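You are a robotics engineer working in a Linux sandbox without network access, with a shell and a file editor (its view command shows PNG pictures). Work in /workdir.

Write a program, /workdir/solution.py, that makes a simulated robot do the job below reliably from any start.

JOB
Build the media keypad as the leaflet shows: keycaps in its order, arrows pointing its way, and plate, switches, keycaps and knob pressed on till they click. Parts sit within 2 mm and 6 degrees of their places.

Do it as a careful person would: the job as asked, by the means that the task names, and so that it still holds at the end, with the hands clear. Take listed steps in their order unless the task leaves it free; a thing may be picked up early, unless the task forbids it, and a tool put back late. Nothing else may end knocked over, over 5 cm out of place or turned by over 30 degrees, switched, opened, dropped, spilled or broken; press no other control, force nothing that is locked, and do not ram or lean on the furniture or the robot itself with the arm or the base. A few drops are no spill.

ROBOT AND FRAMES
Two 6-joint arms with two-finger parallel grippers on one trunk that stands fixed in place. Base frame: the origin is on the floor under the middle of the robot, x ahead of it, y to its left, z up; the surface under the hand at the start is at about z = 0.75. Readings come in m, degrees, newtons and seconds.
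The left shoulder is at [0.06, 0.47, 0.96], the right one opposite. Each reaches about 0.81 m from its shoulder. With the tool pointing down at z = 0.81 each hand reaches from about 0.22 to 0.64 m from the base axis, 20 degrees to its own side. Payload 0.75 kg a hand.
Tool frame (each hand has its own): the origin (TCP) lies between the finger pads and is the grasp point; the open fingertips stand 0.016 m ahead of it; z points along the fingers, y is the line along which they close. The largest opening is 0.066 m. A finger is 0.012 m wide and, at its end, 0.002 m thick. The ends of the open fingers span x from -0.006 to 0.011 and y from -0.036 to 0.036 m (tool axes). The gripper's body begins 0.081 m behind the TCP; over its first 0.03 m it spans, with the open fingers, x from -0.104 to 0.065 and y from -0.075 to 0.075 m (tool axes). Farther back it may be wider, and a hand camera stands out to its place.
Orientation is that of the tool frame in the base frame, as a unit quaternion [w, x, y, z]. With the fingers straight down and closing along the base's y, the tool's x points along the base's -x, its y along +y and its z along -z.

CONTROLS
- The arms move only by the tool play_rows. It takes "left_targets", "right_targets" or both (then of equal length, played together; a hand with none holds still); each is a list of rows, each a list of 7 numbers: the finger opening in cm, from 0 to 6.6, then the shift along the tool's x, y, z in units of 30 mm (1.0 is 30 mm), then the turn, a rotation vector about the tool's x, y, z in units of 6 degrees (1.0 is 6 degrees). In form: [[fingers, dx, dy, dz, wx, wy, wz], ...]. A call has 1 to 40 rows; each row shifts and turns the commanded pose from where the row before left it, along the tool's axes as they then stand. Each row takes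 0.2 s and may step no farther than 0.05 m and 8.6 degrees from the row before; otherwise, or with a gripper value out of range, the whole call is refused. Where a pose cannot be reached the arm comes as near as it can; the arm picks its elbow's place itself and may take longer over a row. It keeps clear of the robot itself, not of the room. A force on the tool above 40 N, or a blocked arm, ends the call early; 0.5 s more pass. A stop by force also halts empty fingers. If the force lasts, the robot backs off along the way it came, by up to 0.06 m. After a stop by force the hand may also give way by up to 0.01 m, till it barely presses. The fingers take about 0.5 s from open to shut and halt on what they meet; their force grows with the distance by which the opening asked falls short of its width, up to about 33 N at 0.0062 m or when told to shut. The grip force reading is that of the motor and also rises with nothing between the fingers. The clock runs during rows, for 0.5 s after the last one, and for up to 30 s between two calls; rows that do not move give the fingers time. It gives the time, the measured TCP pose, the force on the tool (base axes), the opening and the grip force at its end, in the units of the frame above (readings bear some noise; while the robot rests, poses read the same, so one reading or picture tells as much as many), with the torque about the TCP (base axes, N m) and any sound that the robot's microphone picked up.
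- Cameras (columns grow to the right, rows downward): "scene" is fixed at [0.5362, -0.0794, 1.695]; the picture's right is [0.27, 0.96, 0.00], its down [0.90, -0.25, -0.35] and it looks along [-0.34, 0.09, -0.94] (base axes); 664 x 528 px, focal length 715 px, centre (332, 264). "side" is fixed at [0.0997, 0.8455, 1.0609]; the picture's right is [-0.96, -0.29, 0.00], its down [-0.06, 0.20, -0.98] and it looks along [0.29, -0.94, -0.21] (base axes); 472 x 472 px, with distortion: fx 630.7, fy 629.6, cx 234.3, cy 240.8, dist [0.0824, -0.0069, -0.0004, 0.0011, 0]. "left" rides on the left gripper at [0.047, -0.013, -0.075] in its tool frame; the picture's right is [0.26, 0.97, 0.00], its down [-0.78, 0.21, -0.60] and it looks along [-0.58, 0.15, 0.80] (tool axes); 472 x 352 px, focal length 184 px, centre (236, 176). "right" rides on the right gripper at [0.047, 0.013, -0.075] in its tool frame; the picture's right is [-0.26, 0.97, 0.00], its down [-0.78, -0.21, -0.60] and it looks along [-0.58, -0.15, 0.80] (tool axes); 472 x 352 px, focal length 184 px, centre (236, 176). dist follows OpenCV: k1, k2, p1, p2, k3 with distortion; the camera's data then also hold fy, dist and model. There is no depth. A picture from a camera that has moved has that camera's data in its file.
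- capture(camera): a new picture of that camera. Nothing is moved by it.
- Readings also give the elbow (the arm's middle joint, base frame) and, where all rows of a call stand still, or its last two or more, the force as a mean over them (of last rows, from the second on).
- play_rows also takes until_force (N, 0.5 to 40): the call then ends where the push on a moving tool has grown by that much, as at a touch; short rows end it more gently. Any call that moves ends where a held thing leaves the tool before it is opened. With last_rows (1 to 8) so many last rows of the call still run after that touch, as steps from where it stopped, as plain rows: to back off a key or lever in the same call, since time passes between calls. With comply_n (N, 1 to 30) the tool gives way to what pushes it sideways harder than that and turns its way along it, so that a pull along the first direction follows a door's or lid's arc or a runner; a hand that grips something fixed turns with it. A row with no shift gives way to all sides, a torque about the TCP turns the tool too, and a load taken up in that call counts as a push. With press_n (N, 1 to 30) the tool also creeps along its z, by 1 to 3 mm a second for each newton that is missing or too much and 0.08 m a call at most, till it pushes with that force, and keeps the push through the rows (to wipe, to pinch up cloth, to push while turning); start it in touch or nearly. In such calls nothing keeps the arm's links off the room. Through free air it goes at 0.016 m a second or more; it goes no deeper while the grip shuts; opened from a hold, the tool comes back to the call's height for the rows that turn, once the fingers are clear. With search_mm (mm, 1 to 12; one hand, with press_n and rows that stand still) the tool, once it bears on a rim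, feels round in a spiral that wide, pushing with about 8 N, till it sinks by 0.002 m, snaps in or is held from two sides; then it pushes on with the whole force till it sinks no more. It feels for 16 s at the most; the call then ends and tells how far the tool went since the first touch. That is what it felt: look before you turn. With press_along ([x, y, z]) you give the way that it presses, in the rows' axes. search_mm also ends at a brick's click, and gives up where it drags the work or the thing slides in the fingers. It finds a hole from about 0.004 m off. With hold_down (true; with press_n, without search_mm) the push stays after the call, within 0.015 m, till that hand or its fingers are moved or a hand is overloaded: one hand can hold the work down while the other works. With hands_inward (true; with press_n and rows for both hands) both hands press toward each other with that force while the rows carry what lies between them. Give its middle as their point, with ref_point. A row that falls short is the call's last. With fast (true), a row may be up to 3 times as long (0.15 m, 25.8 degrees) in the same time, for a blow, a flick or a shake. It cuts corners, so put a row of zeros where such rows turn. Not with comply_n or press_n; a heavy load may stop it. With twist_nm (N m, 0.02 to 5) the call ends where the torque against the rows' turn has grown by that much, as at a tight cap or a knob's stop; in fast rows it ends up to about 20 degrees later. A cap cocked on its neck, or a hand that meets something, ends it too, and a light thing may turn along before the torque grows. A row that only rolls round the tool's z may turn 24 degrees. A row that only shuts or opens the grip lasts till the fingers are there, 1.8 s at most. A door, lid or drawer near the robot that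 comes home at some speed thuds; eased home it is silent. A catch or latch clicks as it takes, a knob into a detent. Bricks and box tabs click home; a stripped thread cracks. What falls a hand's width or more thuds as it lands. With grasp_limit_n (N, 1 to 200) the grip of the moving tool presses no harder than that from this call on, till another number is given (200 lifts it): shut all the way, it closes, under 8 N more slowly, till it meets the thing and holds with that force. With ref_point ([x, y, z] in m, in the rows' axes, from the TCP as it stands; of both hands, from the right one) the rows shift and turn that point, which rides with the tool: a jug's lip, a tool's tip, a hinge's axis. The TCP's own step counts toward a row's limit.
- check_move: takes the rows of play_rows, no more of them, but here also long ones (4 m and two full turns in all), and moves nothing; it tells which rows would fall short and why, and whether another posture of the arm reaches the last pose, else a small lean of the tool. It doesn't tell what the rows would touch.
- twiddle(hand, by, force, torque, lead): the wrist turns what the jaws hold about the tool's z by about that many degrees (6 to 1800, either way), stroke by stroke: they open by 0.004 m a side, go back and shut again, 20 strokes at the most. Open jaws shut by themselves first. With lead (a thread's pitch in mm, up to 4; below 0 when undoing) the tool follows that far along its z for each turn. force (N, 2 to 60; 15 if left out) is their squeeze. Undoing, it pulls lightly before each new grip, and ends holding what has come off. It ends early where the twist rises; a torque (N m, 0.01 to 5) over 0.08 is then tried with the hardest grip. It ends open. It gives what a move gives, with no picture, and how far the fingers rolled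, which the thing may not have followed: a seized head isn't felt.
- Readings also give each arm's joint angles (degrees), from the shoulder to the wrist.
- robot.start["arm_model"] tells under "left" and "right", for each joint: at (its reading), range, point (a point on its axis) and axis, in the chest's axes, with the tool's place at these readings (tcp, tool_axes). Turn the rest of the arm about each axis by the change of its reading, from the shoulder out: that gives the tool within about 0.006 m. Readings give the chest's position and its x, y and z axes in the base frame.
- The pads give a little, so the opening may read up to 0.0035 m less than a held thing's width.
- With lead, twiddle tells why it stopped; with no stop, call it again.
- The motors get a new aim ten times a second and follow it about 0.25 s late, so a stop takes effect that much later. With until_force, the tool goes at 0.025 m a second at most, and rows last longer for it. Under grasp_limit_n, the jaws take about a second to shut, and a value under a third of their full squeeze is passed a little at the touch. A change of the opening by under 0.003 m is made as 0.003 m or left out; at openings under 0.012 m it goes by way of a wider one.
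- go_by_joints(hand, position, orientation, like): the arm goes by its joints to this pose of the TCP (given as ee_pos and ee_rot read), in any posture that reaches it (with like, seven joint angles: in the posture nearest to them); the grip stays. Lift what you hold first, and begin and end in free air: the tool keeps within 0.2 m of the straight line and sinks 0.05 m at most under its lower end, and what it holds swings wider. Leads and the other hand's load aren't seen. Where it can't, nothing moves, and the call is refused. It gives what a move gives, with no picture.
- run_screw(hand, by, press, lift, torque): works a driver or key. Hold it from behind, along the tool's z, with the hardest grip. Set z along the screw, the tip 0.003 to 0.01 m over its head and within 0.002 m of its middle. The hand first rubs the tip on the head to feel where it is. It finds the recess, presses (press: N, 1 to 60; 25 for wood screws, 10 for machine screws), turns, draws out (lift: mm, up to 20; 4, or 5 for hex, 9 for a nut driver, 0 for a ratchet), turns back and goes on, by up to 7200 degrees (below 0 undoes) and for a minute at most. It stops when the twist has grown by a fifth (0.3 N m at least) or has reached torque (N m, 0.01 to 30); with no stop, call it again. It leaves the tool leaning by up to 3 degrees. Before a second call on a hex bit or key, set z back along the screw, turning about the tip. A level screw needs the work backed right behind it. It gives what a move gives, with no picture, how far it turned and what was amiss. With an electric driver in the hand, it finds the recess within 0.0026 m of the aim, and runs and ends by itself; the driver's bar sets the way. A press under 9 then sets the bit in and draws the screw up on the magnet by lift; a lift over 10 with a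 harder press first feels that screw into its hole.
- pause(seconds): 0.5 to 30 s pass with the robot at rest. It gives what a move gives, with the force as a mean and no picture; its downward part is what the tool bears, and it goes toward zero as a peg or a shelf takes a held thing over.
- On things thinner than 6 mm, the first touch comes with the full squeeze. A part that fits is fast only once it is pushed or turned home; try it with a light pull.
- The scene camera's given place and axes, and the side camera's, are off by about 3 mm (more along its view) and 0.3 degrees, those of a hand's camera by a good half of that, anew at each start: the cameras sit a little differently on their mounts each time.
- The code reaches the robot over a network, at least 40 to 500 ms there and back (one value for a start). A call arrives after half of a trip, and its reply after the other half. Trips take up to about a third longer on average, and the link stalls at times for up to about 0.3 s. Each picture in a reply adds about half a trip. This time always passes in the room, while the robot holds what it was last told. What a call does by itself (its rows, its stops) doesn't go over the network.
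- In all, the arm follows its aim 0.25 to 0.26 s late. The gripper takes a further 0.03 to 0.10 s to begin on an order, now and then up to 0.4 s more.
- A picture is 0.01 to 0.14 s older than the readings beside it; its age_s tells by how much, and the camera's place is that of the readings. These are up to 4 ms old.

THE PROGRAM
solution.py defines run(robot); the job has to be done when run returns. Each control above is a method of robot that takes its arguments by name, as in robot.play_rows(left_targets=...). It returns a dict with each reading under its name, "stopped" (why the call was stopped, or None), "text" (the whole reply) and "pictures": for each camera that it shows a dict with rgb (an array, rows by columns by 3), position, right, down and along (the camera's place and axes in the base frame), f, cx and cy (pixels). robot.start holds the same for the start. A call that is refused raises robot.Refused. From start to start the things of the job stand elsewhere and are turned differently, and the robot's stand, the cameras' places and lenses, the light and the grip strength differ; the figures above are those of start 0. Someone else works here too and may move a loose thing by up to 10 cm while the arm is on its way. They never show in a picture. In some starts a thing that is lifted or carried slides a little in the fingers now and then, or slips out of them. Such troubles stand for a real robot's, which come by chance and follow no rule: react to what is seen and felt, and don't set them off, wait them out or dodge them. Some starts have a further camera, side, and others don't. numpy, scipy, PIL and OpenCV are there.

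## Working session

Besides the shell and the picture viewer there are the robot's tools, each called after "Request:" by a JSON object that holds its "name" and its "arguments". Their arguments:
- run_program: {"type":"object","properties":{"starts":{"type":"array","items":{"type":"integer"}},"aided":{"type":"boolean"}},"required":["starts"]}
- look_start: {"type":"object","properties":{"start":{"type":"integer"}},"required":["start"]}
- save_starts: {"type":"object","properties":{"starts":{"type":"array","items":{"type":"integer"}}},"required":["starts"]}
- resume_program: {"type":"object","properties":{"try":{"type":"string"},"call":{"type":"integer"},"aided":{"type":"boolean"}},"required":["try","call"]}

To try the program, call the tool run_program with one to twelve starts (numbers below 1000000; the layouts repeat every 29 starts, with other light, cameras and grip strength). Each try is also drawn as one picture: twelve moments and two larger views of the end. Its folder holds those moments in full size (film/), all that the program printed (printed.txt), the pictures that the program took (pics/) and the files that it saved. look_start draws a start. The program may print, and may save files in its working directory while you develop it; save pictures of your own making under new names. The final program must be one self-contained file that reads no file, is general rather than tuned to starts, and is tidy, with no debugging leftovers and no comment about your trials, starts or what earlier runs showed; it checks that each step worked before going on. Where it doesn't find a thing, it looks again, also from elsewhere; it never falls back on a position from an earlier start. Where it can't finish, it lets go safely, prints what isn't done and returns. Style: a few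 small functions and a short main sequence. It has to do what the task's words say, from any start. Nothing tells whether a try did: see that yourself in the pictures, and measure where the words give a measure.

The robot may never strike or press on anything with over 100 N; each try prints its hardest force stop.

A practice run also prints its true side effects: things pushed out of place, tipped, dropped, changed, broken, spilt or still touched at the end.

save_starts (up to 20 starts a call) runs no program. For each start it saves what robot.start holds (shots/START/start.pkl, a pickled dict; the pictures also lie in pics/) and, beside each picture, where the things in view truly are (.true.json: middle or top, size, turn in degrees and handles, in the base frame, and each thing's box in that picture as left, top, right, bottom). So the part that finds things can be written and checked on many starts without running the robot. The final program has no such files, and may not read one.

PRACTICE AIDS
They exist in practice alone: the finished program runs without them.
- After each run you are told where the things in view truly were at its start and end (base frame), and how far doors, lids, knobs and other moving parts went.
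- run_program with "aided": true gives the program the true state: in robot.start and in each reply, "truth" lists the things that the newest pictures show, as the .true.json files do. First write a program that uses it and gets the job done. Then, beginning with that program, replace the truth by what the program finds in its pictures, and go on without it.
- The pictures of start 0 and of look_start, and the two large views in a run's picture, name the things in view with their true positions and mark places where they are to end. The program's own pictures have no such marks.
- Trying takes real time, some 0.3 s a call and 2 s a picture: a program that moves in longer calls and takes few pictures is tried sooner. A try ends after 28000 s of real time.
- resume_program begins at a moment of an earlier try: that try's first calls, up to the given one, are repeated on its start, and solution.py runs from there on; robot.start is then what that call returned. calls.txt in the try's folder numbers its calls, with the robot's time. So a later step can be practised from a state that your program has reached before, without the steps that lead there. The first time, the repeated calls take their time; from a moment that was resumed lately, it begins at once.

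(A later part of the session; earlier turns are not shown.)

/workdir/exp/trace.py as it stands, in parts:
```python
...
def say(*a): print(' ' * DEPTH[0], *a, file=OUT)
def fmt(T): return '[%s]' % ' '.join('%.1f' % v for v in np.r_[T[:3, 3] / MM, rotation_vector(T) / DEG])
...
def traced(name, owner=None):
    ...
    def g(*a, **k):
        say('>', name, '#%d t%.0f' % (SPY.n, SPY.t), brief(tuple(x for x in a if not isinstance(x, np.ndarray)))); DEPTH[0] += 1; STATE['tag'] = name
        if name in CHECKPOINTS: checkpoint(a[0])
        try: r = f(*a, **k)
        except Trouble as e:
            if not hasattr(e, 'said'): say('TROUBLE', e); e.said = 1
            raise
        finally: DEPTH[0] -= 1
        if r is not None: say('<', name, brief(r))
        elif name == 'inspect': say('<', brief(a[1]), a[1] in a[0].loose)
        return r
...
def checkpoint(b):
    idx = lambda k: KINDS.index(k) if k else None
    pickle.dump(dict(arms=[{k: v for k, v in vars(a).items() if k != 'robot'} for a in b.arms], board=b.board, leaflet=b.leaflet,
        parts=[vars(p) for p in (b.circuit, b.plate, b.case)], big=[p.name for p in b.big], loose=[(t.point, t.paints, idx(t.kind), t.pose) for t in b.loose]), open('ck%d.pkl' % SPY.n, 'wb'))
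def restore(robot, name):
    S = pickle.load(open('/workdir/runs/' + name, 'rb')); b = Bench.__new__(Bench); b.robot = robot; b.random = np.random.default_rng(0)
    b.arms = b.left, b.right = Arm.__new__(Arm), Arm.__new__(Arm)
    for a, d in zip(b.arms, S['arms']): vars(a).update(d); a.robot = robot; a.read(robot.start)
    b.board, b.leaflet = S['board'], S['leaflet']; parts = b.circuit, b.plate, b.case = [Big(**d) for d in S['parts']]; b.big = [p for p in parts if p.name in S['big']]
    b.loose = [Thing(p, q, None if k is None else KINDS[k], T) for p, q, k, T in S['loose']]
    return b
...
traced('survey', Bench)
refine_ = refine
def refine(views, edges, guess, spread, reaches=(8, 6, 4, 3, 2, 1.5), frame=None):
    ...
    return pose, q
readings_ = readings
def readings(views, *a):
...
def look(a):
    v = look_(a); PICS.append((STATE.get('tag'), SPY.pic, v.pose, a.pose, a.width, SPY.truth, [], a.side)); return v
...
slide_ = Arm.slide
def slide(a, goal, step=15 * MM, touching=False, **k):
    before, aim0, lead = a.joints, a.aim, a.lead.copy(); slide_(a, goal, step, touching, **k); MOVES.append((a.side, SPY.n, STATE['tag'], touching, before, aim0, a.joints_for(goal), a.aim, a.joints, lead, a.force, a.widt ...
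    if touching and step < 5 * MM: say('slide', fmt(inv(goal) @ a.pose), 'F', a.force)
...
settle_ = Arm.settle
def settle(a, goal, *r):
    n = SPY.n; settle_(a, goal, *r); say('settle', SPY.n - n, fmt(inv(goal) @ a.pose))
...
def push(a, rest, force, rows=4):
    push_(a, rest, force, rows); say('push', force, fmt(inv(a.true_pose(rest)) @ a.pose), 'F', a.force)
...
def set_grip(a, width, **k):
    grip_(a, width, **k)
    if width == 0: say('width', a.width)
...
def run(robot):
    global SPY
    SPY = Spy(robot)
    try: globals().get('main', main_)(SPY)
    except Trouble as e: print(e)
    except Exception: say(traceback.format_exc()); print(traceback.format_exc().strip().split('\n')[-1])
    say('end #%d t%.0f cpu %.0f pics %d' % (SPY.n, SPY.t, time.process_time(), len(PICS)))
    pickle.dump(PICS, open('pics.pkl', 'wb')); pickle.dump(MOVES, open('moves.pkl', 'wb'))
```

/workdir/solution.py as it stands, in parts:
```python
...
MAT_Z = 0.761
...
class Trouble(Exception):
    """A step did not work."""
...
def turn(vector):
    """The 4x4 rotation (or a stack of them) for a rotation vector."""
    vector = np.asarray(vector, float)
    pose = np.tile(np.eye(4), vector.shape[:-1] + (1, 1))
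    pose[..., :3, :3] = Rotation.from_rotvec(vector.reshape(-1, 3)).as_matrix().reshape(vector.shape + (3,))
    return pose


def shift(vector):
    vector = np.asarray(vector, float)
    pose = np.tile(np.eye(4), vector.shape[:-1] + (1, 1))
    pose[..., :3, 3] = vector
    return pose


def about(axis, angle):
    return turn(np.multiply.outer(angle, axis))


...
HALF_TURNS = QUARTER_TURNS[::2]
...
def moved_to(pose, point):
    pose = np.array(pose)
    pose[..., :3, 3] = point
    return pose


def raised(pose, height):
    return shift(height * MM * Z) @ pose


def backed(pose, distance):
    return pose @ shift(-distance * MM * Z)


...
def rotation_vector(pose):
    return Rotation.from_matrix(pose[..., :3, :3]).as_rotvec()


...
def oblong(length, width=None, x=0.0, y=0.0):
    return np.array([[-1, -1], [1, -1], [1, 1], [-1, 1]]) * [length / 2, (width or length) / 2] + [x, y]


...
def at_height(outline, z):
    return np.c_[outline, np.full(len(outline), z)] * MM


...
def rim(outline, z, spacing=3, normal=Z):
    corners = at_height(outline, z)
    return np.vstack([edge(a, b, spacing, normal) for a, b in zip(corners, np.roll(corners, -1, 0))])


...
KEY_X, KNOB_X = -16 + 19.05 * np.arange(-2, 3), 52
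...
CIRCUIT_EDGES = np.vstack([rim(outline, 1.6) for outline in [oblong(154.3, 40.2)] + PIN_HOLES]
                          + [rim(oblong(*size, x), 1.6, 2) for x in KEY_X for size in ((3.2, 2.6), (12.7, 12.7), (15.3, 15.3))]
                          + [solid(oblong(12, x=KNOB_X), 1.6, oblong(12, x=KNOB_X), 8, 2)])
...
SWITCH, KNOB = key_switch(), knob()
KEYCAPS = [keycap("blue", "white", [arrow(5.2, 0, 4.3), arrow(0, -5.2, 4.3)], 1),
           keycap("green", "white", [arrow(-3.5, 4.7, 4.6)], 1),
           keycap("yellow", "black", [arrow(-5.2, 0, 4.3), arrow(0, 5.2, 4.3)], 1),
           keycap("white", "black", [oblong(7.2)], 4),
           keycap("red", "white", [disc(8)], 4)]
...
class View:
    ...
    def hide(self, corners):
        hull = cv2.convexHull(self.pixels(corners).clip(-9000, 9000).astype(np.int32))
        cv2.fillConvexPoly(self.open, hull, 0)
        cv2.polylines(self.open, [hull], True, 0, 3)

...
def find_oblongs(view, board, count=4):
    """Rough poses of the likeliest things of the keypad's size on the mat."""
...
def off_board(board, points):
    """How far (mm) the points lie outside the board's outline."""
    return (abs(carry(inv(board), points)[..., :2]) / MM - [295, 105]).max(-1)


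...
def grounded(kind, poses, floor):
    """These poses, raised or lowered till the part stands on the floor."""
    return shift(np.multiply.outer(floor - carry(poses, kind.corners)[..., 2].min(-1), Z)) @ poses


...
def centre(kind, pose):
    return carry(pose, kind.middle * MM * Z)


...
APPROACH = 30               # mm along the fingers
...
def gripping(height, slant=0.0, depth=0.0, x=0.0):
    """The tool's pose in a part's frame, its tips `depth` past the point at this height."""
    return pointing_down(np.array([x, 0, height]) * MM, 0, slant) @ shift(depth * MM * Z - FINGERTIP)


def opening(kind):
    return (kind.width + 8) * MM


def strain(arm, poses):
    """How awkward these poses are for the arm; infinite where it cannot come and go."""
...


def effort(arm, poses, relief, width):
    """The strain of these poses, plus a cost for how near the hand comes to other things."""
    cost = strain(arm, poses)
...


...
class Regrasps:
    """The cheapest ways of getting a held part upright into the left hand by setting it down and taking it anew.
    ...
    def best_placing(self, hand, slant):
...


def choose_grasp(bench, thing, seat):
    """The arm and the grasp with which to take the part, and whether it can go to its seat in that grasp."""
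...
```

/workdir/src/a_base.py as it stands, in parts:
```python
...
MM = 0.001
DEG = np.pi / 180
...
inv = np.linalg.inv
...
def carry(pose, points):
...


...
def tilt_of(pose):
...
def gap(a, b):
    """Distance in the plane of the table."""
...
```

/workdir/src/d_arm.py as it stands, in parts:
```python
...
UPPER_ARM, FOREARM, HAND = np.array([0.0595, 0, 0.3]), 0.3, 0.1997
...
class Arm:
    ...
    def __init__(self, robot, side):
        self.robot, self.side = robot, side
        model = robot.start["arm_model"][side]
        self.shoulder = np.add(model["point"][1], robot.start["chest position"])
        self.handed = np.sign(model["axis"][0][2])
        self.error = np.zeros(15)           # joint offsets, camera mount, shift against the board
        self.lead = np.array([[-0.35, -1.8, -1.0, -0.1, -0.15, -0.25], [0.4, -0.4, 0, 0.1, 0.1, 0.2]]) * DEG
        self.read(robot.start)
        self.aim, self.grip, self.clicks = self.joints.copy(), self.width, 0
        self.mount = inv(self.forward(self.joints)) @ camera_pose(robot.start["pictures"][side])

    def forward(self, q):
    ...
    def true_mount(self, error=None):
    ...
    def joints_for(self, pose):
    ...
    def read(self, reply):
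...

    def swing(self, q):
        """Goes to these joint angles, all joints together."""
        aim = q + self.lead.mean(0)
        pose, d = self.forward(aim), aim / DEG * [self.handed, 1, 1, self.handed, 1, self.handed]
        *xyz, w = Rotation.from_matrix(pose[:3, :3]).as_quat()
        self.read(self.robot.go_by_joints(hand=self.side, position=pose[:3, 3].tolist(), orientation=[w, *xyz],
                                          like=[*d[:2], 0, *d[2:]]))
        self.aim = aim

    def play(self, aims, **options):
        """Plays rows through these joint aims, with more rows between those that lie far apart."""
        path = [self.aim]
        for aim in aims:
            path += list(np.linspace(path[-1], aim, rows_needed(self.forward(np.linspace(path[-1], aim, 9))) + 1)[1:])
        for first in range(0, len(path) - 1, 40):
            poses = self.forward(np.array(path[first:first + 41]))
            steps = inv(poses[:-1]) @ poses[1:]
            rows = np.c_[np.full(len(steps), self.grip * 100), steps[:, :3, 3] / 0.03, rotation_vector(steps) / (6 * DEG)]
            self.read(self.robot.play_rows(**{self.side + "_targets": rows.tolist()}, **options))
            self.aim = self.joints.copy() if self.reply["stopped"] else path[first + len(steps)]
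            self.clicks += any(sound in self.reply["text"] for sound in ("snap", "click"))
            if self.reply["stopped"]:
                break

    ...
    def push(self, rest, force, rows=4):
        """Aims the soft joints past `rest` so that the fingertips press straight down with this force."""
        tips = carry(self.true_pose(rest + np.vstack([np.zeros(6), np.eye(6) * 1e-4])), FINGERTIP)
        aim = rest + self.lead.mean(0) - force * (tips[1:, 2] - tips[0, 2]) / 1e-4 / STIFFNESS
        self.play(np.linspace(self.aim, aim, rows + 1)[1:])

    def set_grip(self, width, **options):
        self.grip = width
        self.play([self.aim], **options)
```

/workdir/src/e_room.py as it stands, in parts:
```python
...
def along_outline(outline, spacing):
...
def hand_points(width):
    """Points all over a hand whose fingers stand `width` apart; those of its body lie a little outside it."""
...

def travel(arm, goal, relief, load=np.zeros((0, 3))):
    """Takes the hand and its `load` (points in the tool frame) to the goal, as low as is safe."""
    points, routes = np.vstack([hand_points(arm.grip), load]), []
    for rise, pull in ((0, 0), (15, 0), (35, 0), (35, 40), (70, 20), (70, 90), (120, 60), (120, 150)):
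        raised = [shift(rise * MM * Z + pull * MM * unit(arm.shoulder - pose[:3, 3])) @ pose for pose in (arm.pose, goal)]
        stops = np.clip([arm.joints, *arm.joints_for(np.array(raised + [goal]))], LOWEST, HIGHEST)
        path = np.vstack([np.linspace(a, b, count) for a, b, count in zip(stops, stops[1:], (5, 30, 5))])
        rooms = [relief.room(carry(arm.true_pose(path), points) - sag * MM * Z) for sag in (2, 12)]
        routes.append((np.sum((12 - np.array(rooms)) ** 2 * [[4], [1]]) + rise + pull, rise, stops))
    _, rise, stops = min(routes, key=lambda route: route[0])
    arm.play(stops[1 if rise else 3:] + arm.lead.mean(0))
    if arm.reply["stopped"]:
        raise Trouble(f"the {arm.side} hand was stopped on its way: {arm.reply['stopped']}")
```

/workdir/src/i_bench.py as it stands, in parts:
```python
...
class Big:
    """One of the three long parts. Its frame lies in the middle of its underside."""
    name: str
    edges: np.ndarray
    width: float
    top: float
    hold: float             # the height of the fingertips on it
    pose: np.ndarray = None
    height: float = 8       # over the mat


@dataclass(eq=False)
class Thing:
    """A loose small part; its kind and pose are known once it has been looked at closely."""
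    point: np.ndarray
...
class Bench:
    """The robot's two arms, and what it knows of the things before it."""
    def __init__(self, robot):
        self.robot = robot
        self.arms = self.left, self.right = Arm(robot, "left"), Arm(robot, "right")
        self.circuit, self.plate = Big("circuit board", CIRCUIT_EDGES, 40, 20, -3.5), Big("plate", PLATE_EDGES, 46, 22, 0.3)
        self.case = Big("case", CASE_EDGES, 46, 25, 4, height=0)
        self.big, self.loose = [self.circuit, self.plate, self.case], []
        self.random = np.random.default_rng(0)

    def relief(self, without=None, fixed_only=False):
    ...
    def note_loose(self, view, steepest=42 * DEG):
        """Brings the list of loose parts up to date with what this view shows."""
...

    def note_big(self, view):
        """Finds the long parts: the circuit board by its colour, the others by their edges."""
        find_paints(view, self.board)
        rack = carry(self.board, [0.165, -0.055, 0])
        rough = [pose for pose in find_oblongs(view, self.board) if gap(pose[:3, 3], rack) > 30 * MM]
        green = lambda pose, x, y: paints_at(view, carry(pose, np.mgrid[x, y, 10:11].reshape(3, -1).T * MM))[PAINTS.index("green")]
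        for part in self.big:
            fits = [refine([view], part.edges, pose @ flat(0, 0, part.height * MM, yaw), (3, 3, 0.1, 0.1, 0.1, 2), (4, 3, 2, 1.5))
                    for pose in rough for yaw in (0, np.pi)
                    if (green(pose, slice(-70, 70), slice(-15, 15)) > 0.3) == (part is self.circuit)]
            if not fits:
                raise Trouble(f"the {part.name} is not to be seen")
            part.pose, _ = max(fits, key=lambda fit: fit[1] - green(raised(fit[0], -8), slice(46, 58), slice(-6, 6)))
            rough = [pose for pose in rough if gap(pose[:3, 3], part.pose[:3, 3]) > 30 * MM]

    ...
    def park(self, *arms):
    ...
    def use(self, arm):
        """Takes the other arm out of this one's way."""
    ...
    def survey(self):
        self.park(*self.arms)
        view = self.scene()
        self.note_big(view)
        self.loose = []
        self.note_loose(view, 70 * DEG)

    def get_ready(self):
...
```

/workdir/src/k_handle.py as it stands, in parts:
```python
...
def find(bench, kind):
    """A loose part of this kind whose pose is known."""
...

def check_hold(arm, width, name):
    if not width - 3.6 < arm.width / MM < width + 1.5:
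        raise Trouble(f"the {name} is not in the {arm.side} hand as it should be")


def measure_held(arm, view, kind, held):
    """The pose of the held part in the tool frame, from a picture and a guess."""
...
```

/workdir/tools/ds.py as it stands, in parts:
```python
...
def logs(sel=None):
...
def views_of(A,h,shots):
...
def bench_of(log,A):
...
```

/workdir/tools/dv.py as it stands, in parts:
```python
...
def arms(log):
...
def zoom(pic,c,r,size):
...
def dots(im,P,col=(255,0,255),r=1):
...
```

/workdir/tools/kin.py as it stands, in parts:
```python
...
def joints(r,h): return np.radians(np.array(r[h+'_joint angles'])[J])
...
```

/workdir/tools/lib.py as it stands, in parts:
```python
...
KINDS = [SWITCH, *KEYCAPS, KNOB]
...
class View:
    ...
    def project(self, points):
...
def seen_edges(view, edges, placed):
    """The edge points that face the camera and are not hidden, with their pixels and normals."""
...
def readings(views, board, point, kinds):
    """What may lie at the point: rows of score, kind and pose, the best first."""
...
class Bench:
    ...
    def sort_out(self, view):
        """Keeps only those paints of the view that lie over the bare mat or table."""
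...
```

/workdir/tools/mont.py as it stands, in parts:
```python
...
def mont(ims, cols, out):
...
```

```bash
cd /workdir/tools && cat ds.py; cat > t_one.py <<'E'
from ds import *
ims=[]
for sk in sys.argv[1:]:
  s,k=map(int,sk.split(':'))
  for s,log,A in logs([s]):
    b=bench_of(log,A); h,t,shots,n=log['close'][k]
    V=[b.sort_out(v) for v in views_of(A,h,shots)][:2]; c=carry(log['fix'],t['centre']); p=min(b.loose,key=lambda o:gap(o.point,c)).point
    C=readings(V,b.board,p,KINDS); print(h,t['centre'],(p-c)/MM,[('%.2f'%x[0],int(tilt_of(x[2])/DEG)) for x in C[:6]])
    for v in V:
        for x in (None,C[0]):
            im,f=zoom(v.image,v.project(c),35,280)
            if x: dots(im,f(seen_edges(v,x[1].edges,inv(v.pose)@x[2])[1]))
            ims.append(im)
mont(ims,4,'/workdir/tmp/a.png')
E
python3 t_one.py 36:1 53:7 49:1
```

```text
from dv import *
import glob
def logs(sel=None):
    for d in sorted(glob.glob('/workdir/runs/02[56]_*')):
        s=int(d.split('start')[1])
        if sel and s not in sel: continue
        log=pickle.load(open(d+'/log.pkl','rb')); yield s,log,arms(log)
def views_of(A,h,shots):
    out=[]
    for p,q,w in shots: A[h].width=w; out.append(A[h].view(p,q))
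    return out
PAL=np.array([(255,60,0),(0,160,0),(0,220,220),(0,0,255),(0,130,255),(255,255,255),(255,0,255),(60,60,60)],np.float32)[:,::-1]
def painted(v): return (v.shares@PAL).clip(0,255)
def overlay(v,c,kind=None,pose=None,r=30,size=120,img=None):
    im,f=zoom(v.image if img is None else img,v.project(np.array([c]))[0],r,size)
    if kind: dots(im,f(seen_edges(v,kind.edges,inv(v.pose)@pose)[1]),(0,255,0),1)
    return im
def bench_of(log,A):
    b=Bench(types.SimpleNamespace(start=log["start"])); b.arms=b.left,b.right=A["left"],A["right"]; v=View(log["scene"]); b.board=log["board"]; b.leaflet=find_leaflet(v,b.board); b.note_big(v); b.note_loose(v,70*DEG); return b
SMALL=('keycap','key switch','knurled knob')
left [0.532, 0.009, 0.765] [ 0.6 -0.4  2. ] [('0.73', 0), ('0.73', 179), ('0.72', 0), ('0.72', 179), ('0.63', 8), ('0.60', 168)]
right [0.404, -0.263, 0.754] [0.37 4.72 2.  ] [('0.72', 179), ('0.72', 179), ('0.68', 0), ('0.68', 0), ('0.59', 179), ('0.58', 173)]
left [0.317, 0.24, 0.757] [ 0.39  0.2  -1.  ] [('0.45', 145), ('0.44', 145), ('0.40', 104), ('0.40', 104), ('0.36', 0), ('0.33', 139)]
```

View /workdir/tmp/a.png

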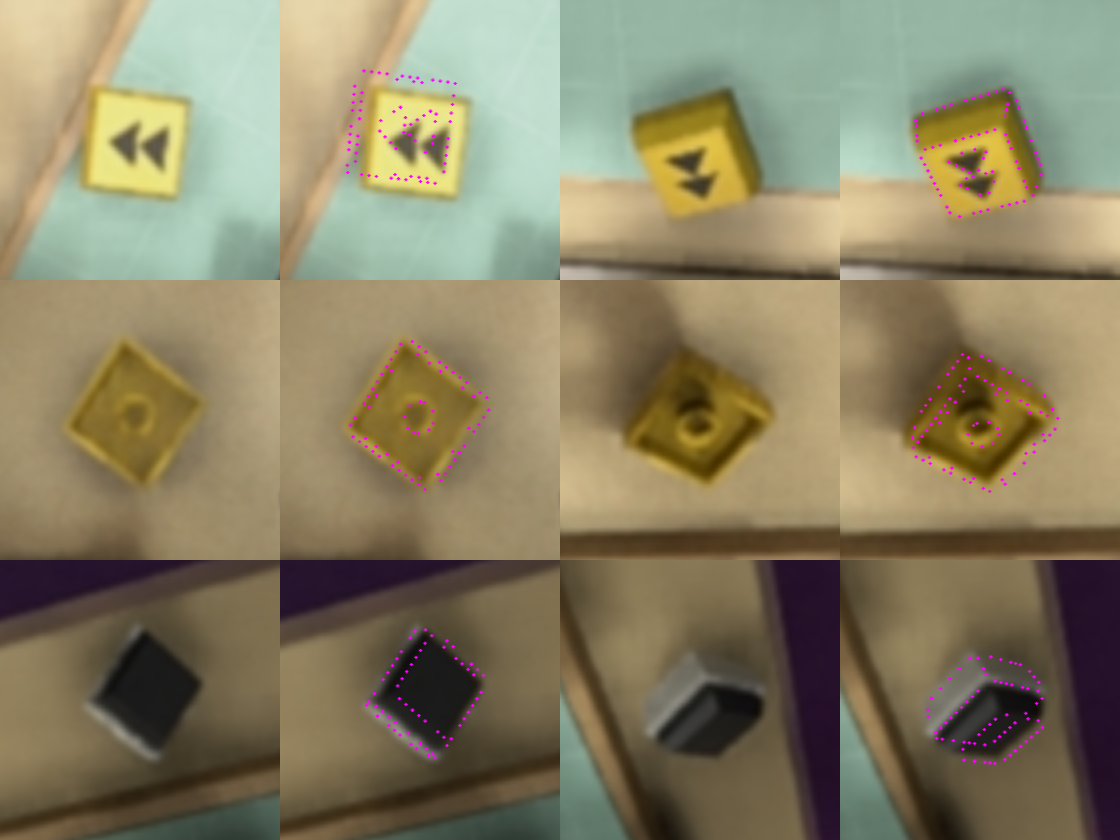

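```bash
cd /workdir && python3 - <<'E'
p='src/d_arm.py'; s=open(p).read()
s=s.replace('''        self.aim, self.grip, self.clicks = self.joints.copy(), self.width, 0
''','''        self.aim, self.grip, self.clicks = self.joints.copy(), self.width, 0
        self.part, self.held = None, None   # what is in the hand, and its pose in the tool frame
''')
s=s.replace('''np.array([[-0.35, -1.8, -1.0, -0.1, -0.15, -0.25], [0.4, -0.4, 0, 0.1, 0.1, 0.2]])''','''np.array([[-0.33, -1.6, -0.95, -0.12, -0.1, -0.3], [0.3, -0.25, -0.2, 0.15, 0.2, 0.2]])''')
s=s.replace('''    def swing(self, q):
        """Goes to these joint angles, all joints together."""
        aim = q + self.lead.mean(0)
''','''    def aim_for(self, q, sense=0):
        """The aim that brings the joints to q against weight and friction, when they turn in this sense (-1 to 1)."""
        reach = gap(backed(self.forward(q), HAND / MM)[..., :3, 3], self.shoulder)
        load = 1 + np.multiply.outer((reach - 0.4) / 0.55, [0, 1, 1, 0, 0, 0])
        return q + load * (self.lead.mean(0) + sense * (self.lead[1] - self.lead[0]) / 2)

    def swing(self, q):
        """Goes to these joint angles, all joints together."""
        aim = self.aim_for(q)
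''')
a=s.index('    def slide('); b=s.index('    def settle(')
s=s[:a]+'''    def slide(self, goal, step=15 * MM, touching=False):
        """Goes straight to the goal; in free air it learns from the miss how far each joint trails its aim."""
        start, before = self.pose, self.joints
        swivel, way = rotation_vector(goal @ inv(start)), goal[:3, 3] - start[:3, 3]
        count = int(np.clip(np.ceil(max(np.linalg.norm(way) / step, np.linalg.norm(swivel) / (6 * DEG))), 1, 39))
        share = np.linspace(0, 1, count + 1)[:, None]
        path = self.joints_for(moved_to(turn(share * swivel) @ start, start[:3, 3] + share * way))
        sense = np.clip(np.diff(path, axis=0) * count / (0.1 * DEG), -1, 1)
        self.play(self.aim_for(path[1:], sense))
        if not (touching or self.reply["stopped"]):
            miss = np.clip(path[-1] - self.joints, -0.4 * DEG, 0.4 * DEG)
            for row, sign in enumerate((-1, 1)):
                moved = sign * (self.joints - before) > 0.05 * DEG
                self.lead[row] += (sign * sense[-1] > 0.99) * np.where(moved, 0.3, 0.5) * miss

'''+s[b:]
s=s.replace('''aim = rest + self.lead.mean(0) - force''','''aim = self.aim_for(rest) - force''')
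s=s.replace('''    def play(self, aims, **options):''','''    def play(self, aims):''').replace('''rows.tolist()}, **options))''','''rows.tolist()}))''')
s=s.replace('''    def set_grip(self, width, **options):
        self.grip = width
        self.play([self.aim], **options)
''','''    def set_grip(self, width):
        self.grip = width
        self.play([self.aim])

    def check_hold(self):
        if not self.part.width - 3.6 < self.width / MM < self.part.width + 1.5:
            raise Trouble(f"the {self.part.name} is not in the {self.side} hand as it should be")

    def take(self, part, pose):
        """Shuts the fingers on the part that lies at this pose; they centre it between them."""
        self.set_grip(0)
        held = inv(self.pose) @ pose
        self.part, self.held = part, shift(-carry(held, part.corners.mean(0)) * Y) @ held
        self.check_hold()

    def release(self):
        self.set_grip((self.part.width + 11) * MM)
        self.part = None
''')
open(p,'w').write(s)

p='src/e_room.py'; s=open(p).read()
s=s.replace('''def travel(arm, goal, relief, load=np.zeros((0, 3))):
    """Takes the hand and its `load` (points in the tool frame) to the goal, as low as is safe."""
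    points, routes = np.vstack([hand_points(arm.grip), load]), []
''','''def travel(arm, goal, relief):
    """Takes the hand and what it holds to the goal, as low as is safe."""
    points, routes = hand_points(arm.grip), []
    if arm.part:
        points = np.vstack([hand_points(arm.width), carry(arm.held, arm.part.corners)])
''')
s=s.replace('''raised = [shift''','''lifted = [shift''').replace('np.array(raised + [goal])','np.array(lifted + [goal])')
s=s.replace('''arm.play(stops[1 if rise else 3:] + arm.lead.mean(0))''','''arm.play(arm.aim_for(stops[1 if rise else 3:]))''')
open(p,'w').write(s)

p='src/i_bench.py'; s=open(p).read()
s=s.replace('''    height: float = 8       # over the mat
''','''    height: float = 8       # over the mat

    @property
    def corners(self):
        return at_height(along_outline(oblong(160, self.width), 8), 0)
''')
s=s.replace('''        self.random = np.random.default_rng(0)\n''','')
s=s.replace('''    def note_big(self, view):
        """Finds the long parts: the circuit board by its colour, the others by their edges."""''','''    def note_big(self, view, parts):
        """Finds these long parts: the circuit board by its colour, the others by their edges."""''')
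s=s.replace('''        rack = carry(self.board, [0.165, -0.055, 0])
        rough = [pose for pose in find_oblongs(view, self.board) if gap(pose[:3, 3], rack) > 30 * MM]
''','''        taken = [carry(self.board, [0.165, -0.055, 0])] + [part.pose[:3, 3] for part in self.big if part not in parts]
        rough = [pose for pose in find_oblongs(view, self.board) if gap(pose[:3, 3], np.array(taken)).min() > 30 * MM]
''')
s=s.replace('''        for part in self.big:
            fits''','''        for part in parts:
            fits''')
s=s.replace('''        self.note_big(view)
        self.loose = []''','''        self.note_big(view, self.big)
        self.loose = []''')
s=s.replace('''        self.note_big(view)
        self.note_loose(view, 70 * DEG)
        for arm''','''        self.note_big(view, self.big)
        self.note_loose(view, 70 * DEG)
        for arm''')
open(p,'w').write(s)

p='src/k_handle.py'; s=open(p).read()
a=s.index('def check_hold(')
s=s[:a]+'''def measure_held(arm, view):
    """Brings the pose of the held small part up to date from this picture."""
    arm.check_hold()
    kind, pose = arm.part, arm.pose @ arm.held
    pose, _ = locate(view, kind.edges, pose, (1.5, 0.7, 1, 2, 4, 2), moved_to(arm.pose, centre(kind, pose)))
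    arm.held = inv(arm.pose) @ pose


def pick_up(bench, arm, thing, grasp):
    kind = thing.kind
    arm.grip = opening(kind) + 10 * MM
    travel(bench.use(arm), backed(thing.pose @ grasp, APPROACH + 5), bench.relief())
    arm.slide(backed(thing.pose @ grasp, APPROACH - 5))
    view = bench.note_loose(arm.look())
    pose, quality = locate(view, kind.edges, thing.pose, (2.5, 2.5, 0.2, 1, 1, 3), shift(thing.point))
    if quality < 0.15 or thing not in bench.loose:
        raise Trouble(f"the {kind.name} is no longer where it was")
    arm.set_grip(opening(kind))
    arm.slide(backed(pose @ grasp, 14))
    arm.settle(backed(pose @ grasp, 12), 1.2 * MM)
    arm.slide(pose @ grasp, 4 * MM, touching=True)
    arm.settle(pose @ grasp, MM, 2)
    arm.take(kind, pose)
    bench.loose.remove(thing)
    arm.slide(raised(backed(arm.pose, 10), 20), touching=True)
    measure_held(arm, arm.look())


def set_down(bench, arm):
    """Sets the held part down on a free spot, turned as far toward upright as the hand can."""
    kind, held, relief = arm.part, arm.held, bench.relief()
    slant = np.arctan2(held[0, 2], -held[2, 2]) / DEG
    tool = Regrasps(bench, kind, relief).best_placing(bench.arms.index(arm), slant)
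    pose = grounded(kind, shift(tool[:3, 3] - centre(kind, tool @ held)) @ tool @ held, MAT_Z)
    goal = pose @ inv(held)
    travel(arm, raised(goal, 25), relief)
    arm.slide(raised(goal, 8))
    arm.settle(raised(goal, 4), MM)
    arm.check_hold()
    arm.slide(goal, 1.5 * MM, touching=True)
    arm.release()
    arm.slide(backed(goal, APPROACH), touching=True)
    bench.loose.append(Thing(centre(kind, pose), None, kind))


def fetch(bench, kind, seat):
    """Gets a part of this kind upright into the left hand."""
    for _ in range(7):
        thing = find(bench, kind)
        arm, grasp, ready = choose_grasp(bench, thing, seat)
        pick_up(bench, arm, thing, grasp)
        if ready:
            return
        set_down(bench, arm)
    raise Trouble(f"the {kind.name} would not come upright")


'''
open(p,'w').write(s)
E
cat > src/l_build.py <<'E'
# ---------------------------------------------------------------- building the keypad

CIRCUIT_SEAT, PLATE_SEAT, PLATE_REST, PIN_TOP = 19.2, 20.6, 21.5, 25
ASIDE = np.array([(0, 0), (0, 0), (0, 0), (1, 0), (-1, 0), (0, 1), (0, -1), (1.5, 1), (-1.5, -1), (1.5, -1), (-1.5, 1)]) * MM


def lower(arm, goal, entry):
    """Lowers the held part, which meets its counterpart `entry` mm above the goal; gives how far above it stays."""
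    arm.settle(raised(goal, entry + 2.5))
    arm.slide(raised(goal, entry - 2), 1.5 * MM, touching=True)
    arm.slide(raised(goal, -1), 1.5 * MM, touching=True)
    return (arm.pose[2, 3] - goal[2, 3]) / MM


def push_till_click(arm, forces):
    rest, clicks = arm.joints, arm.clicks
    for force in forces:
        if arm.clicks == clicks:
            arm.push(rest, force, 3)
    arm.push(rest, 0)


def press_on(arm, top, width, forces):
    """Presses on this spot with the fingertips, harder and harder till it clicks."""
    poses = top @ HALF_TURNS @ gripping(0)
    goal = poses[np.argmin(strain(arm, poses) + abs(arm.joints_for(poses) - arm.joints).max(1))]
    arm.set_grip(width)
    arm.slide(raised(goal, 8))
    arm.settle(raised(goal, 5))
    arm.slide(goal, 2 * MM, touching=True)
    push_till_click(arm, forces)
    arm.slide(raised(goal, 20), touching=True)


def measure_big(bench, part, tool):
    """Refines the pose of a long part from a picture of its whole length, with the hand turned as `tool` is."""
    arm = bench.use(bench.left)
    poses = raised(part.pose @ HALF_TURNS @ gripping(22, x=-38), 12)
    poses = np.concatenate([poses @ shift([-back * MM, 0, 0]) for back in (0, 20, 40)])
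    arm.grip = 62 * MM
    travel(arm, poses[np.argmin(strain(arm, poses) - 20 * poses[:, :3, 0] @ tool[:3, 0] + [0, 0, 4, 4, 8, 8])], bench.relief())
    part.pose, quality = locate(arm.look(), part.edges, part.pose, (3, 3, 1, 0.3, 0.3, 1))
    if quality < 0.3:
        raise Trouble(f"the {part.name} is no longer where it was")


def move_big(bench, part, places, base=None, entry=4):
    """Carries a long part to the handiest of these places, which lie on the part `base` if one is given."""
    arm, relief = bench.left, bench.relief(without=part)
    frame = lambda: base.pose if base else np.eye(4)
    grasps = np.concatenate([HALF_TURNS @ gripping(part.hold, x=x) for x in (0, -15, 15)])
    costs = effort(arm, part.pose @ grasps, relief, 60 * MM) + abs(grasps[:, 0, 3]) / 0.01
    costs = costs + strain(arm, frame() @ places[:, None] @ grasps)
    if costs.min() == np.inf:
        raise Trouble(f"the left hand cannot get at the {part.name}")
    place, grasp = np.unravel_index(np.argmin(costs), costs.shape)
    place, grasp = places[place], grasps[grasp]
    if base:
        measure_big(bench, base, base.pose @ place @ grasp)
    measure_big(bench, part, part.pose @ grasp)
    arm.slide(raised(part.pose @ grasp, 14))
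    arm.settle(part.pose @ grasp, MM)
    arm.take(part, part.pose)
    place = frame() @ place
    arm.slide(raised(arm.pose, 45), touching=True)
    travel(arm, raised(place @ inv(arm.held), 25), relief)
    for aside in ASIDE:
        arm.slide(raised(place @ inv(arm.held), entry + 7), touching=True)
        arm.check_hold()
        pose, _ = locate(arm.look(), part.edges, arm.pose @ arm.held, (2, 1, 1.5, 1, 1.5, 1))
        arm.held = inv(arm.pose) @ pose
        goal = place @ shift([*aside, 0]) @ inv(arm.held)
        if lower(arm, goal, entry) < entry / 2:
            break
    arm.release()
    arm.slide(raised(goal, 35), touching=True)
    part.pose = place


def place_case(bench):
    """Draws the case nearer if the left hand could not work on all of it."""
    far = lambda poses: gap(carry(poses, at_height(oblong(110, 1), 0)), bench.left.shoulder).max(-1)
    if far(bench.case.pose) > 0.575:
        x, y, yaw = np.mgrid[-200:100:8, -70:71:8, 0:180:15].reshape(3, -1)
        places = bench.board @ shift(np.c_[x, y, 0 * x] * MM) @ about(Z, yaw * DEG)
        body = carry(places, at_height(np.vstack([along_outline(oblong(160, y), 8) for y in (1, 24, 46)]), 1))
        room = bench.relief(without=bench.case).room(body) - 99 * (off_board(bench.board, body).max(1) > 0)
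        cost = np.maximum(far(places) - 0.52, 0) / 0.01 + 16 * np.exp(-room / 3) + gap(places[:, :3, 3], bench.case.pose[:3, 3]) / 0.05
        move_big(bench, bench.case, places[np.argmin(cost)] @ HALF_TURNS)


def fit_circuit_board(bench):
    move_big(bench, bench.circuit, raised(HALF_TURNS, CIRCUIT_SEAT), bench.case, PIN_TOP - CIRCUIT_SEAT)
    bench.big.remove(bench.case)
    bench.circuit.height = CIRCUIT_SEAT
    bench.circuit.edges = np.vstack([CIRCUIT_EDGES, rim(oblong(159.5, 45.5), 13.4 - CIRCUIT_SEAT)])


def fit_plate(bench):
    move_big(bench, bench.plate, raised(HALF_TURNS[:1], PLATE_REST - CIRCUIT_SEAT), bench.circuit, PIN_TOP - PLATE_REST)
    bench.big.remove(bench.circuit)
    bench.plate.height, clicks = PLATE_SEAT, bench.left.clicks
    press_on(bench.left, raised(bench.plate.pose, 5), 28 * MM, (12, 20, 26, 31, 35, 39, 44, 50, 56))
    if bench.left.clicks == clicks:
        raise Trouble("the plate did not click")
    bench.plate.pose = raised(bench.plate.pose, PLATE_SEAT - PLATE_REST)


def insert(bench, kind, x):
    """Pushes the held part into its seat till it clicks, trying again a little aside where it catches."""
    arm, plate, clicks = bench.left, bench.plate, bench.left.clicks
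    seats = shift(np.array([x, 0, kind.seat]) * MM) @ about(Z, np.arange(kind.turns) * 2 * np.pi / kind.turns)
    poses = seats @ inv(arm.held)
    seat = seats[np.argmin(strain(arm, plate.pose @ poses) + 50 * abs(poses[:, 0, 1]))]
    travel(arm, raised(plate.pose @ seat @ inv(arm.held), kind.entry + 20), bench.relief(without=plate))
    for aside in ASIDE:
        arm.slide(raised(plate.pose @ seat @ inv(arm.held), kind.entry + 6), touching=True)
        view = arm.look()
        measure_held(arm, view)
        view.hide(carry(inv(arm.true_mount()) @ arm.held, kind.corners))
        plate.pose, quality = locate(view, plate.edges, plate.pose, (2, 2, 0.5, 0.4, 0.4, 1))
        if quality < 0.25:
            raise Trouble("the keypad is no longer where it was")
        goal = plate.pose @ shift([*aside, 0]) @ seat @ inv(arm.held)
        if lower(arm, goal, kind.entry) < kind.entry - 1.5 and arm.clicks == clicks:
            push_till_click(arm, (14, 20, 26, 32))
        if arm.clicks > clicks:
            arm.release()
            arm.slide(raised(goal, 22), touching=True)
            return
    raise Trouble(f"the {kind.name} would not go in")


def fit_small(bench, kind, x):
    seat = shift(np.array([x, 0, kind.seat]) * MM)
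    fetch(bench, kind, bench.plate.pose @ seat)
    insert(bench, kind, x)
    own = kind.edges + np.pad(seat[:3, 3], (0, 10))
    covered = (abs(bench.plate.edges[:, :2] - seat[:2, 3]) < (kind.width / 2 + 0.5) * MM).all(1)
    bench.plate.edges = np.vstack([bench.plate.edges[~covered], own[own[:, 2] > 5.1 * MM]])


def recover(bench):
    """Frees the hands and looks at everything anew."""
    for arm in bench.arms:
        if arm.part and abs(arm.width / MM - arm.part.width + 1) > 2.6:
            arm.release()
        arm.slide(raised(arm.pose, 30), touching=True)
        if arm.part:
            set_down(bench, arm)
    bench.survey()


def attempt(bench, step, *arguments):
    for tries_left in range(3, -1, -1):
        try:
            return step(bench, *arguments)
        except Trouble:
            if not tries_left:
                raise
            recover(bench)


def run(robot):
    bench = Bench(robot)
    bench.get_ready()
    attempt(bench, place_case)
    attempt(bench, fit_circuit_board)
    attempt(bench, fit_plate)
    for kind, x in [(SWITCH, x) for x in KEY_X] + list(zip(KEYCAPS, KEY_X)) + [(KNOB, KNOB_X)]:
        attempt(bench, fit_small, kind, x)
    bench.park(*bench.arms)
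E
python3 - <<'E'
p='/workdir/exp/trace.py'; s=open(p).read()
a=s.index('refine_ = refine'); b=s.index('readings_ = readings')
s=s[:a]+'''locate_ = locate
def locate(view, edges, guess, spread, frame=None):
    pose, q = locate_(view, edges, guess, spread, frame); who = sys._getframe(1).f_code.co_name
    say(who, 'pic%d q%.2f' % (len(PICS) - 1, q), fmt(inv(guess) @ pose)); PICS[-1][6].append((edges, guess, pose))
    return pose, q
'''+s[b:]
s=s.replace("b.robot = robot; b.random = np.random.default_rng(0)","b.robot = robot")
s=s.replace("if k != 'robot'} for a","if k not in ('robot', 'part')} for a").replace("a.robot = robot; a.read","a.robot = robot; a.part = None; a.read")
s=s.replace("if not hasattr(e, 'said'): say('TROUBLE', e); e.said = 1","if not hasattr(e, 'said'): say('TROUBLE', e); print('#%d' % SPY.n, e); e.said = 1")
s=s.replace("except Trouble as e: print(e)","except Trouble as e: print('GAVE UP', e)")
open(p,'w').write(s)
E
sed -i 's/b.note_big(v)/b.note_big(v,b.big)/' tools/ds.py
python3 tools/build.py exp/trace.py && python3 -c "import ast;ast.parse(open('solution.py').read())"
```

```text
(no output)
```

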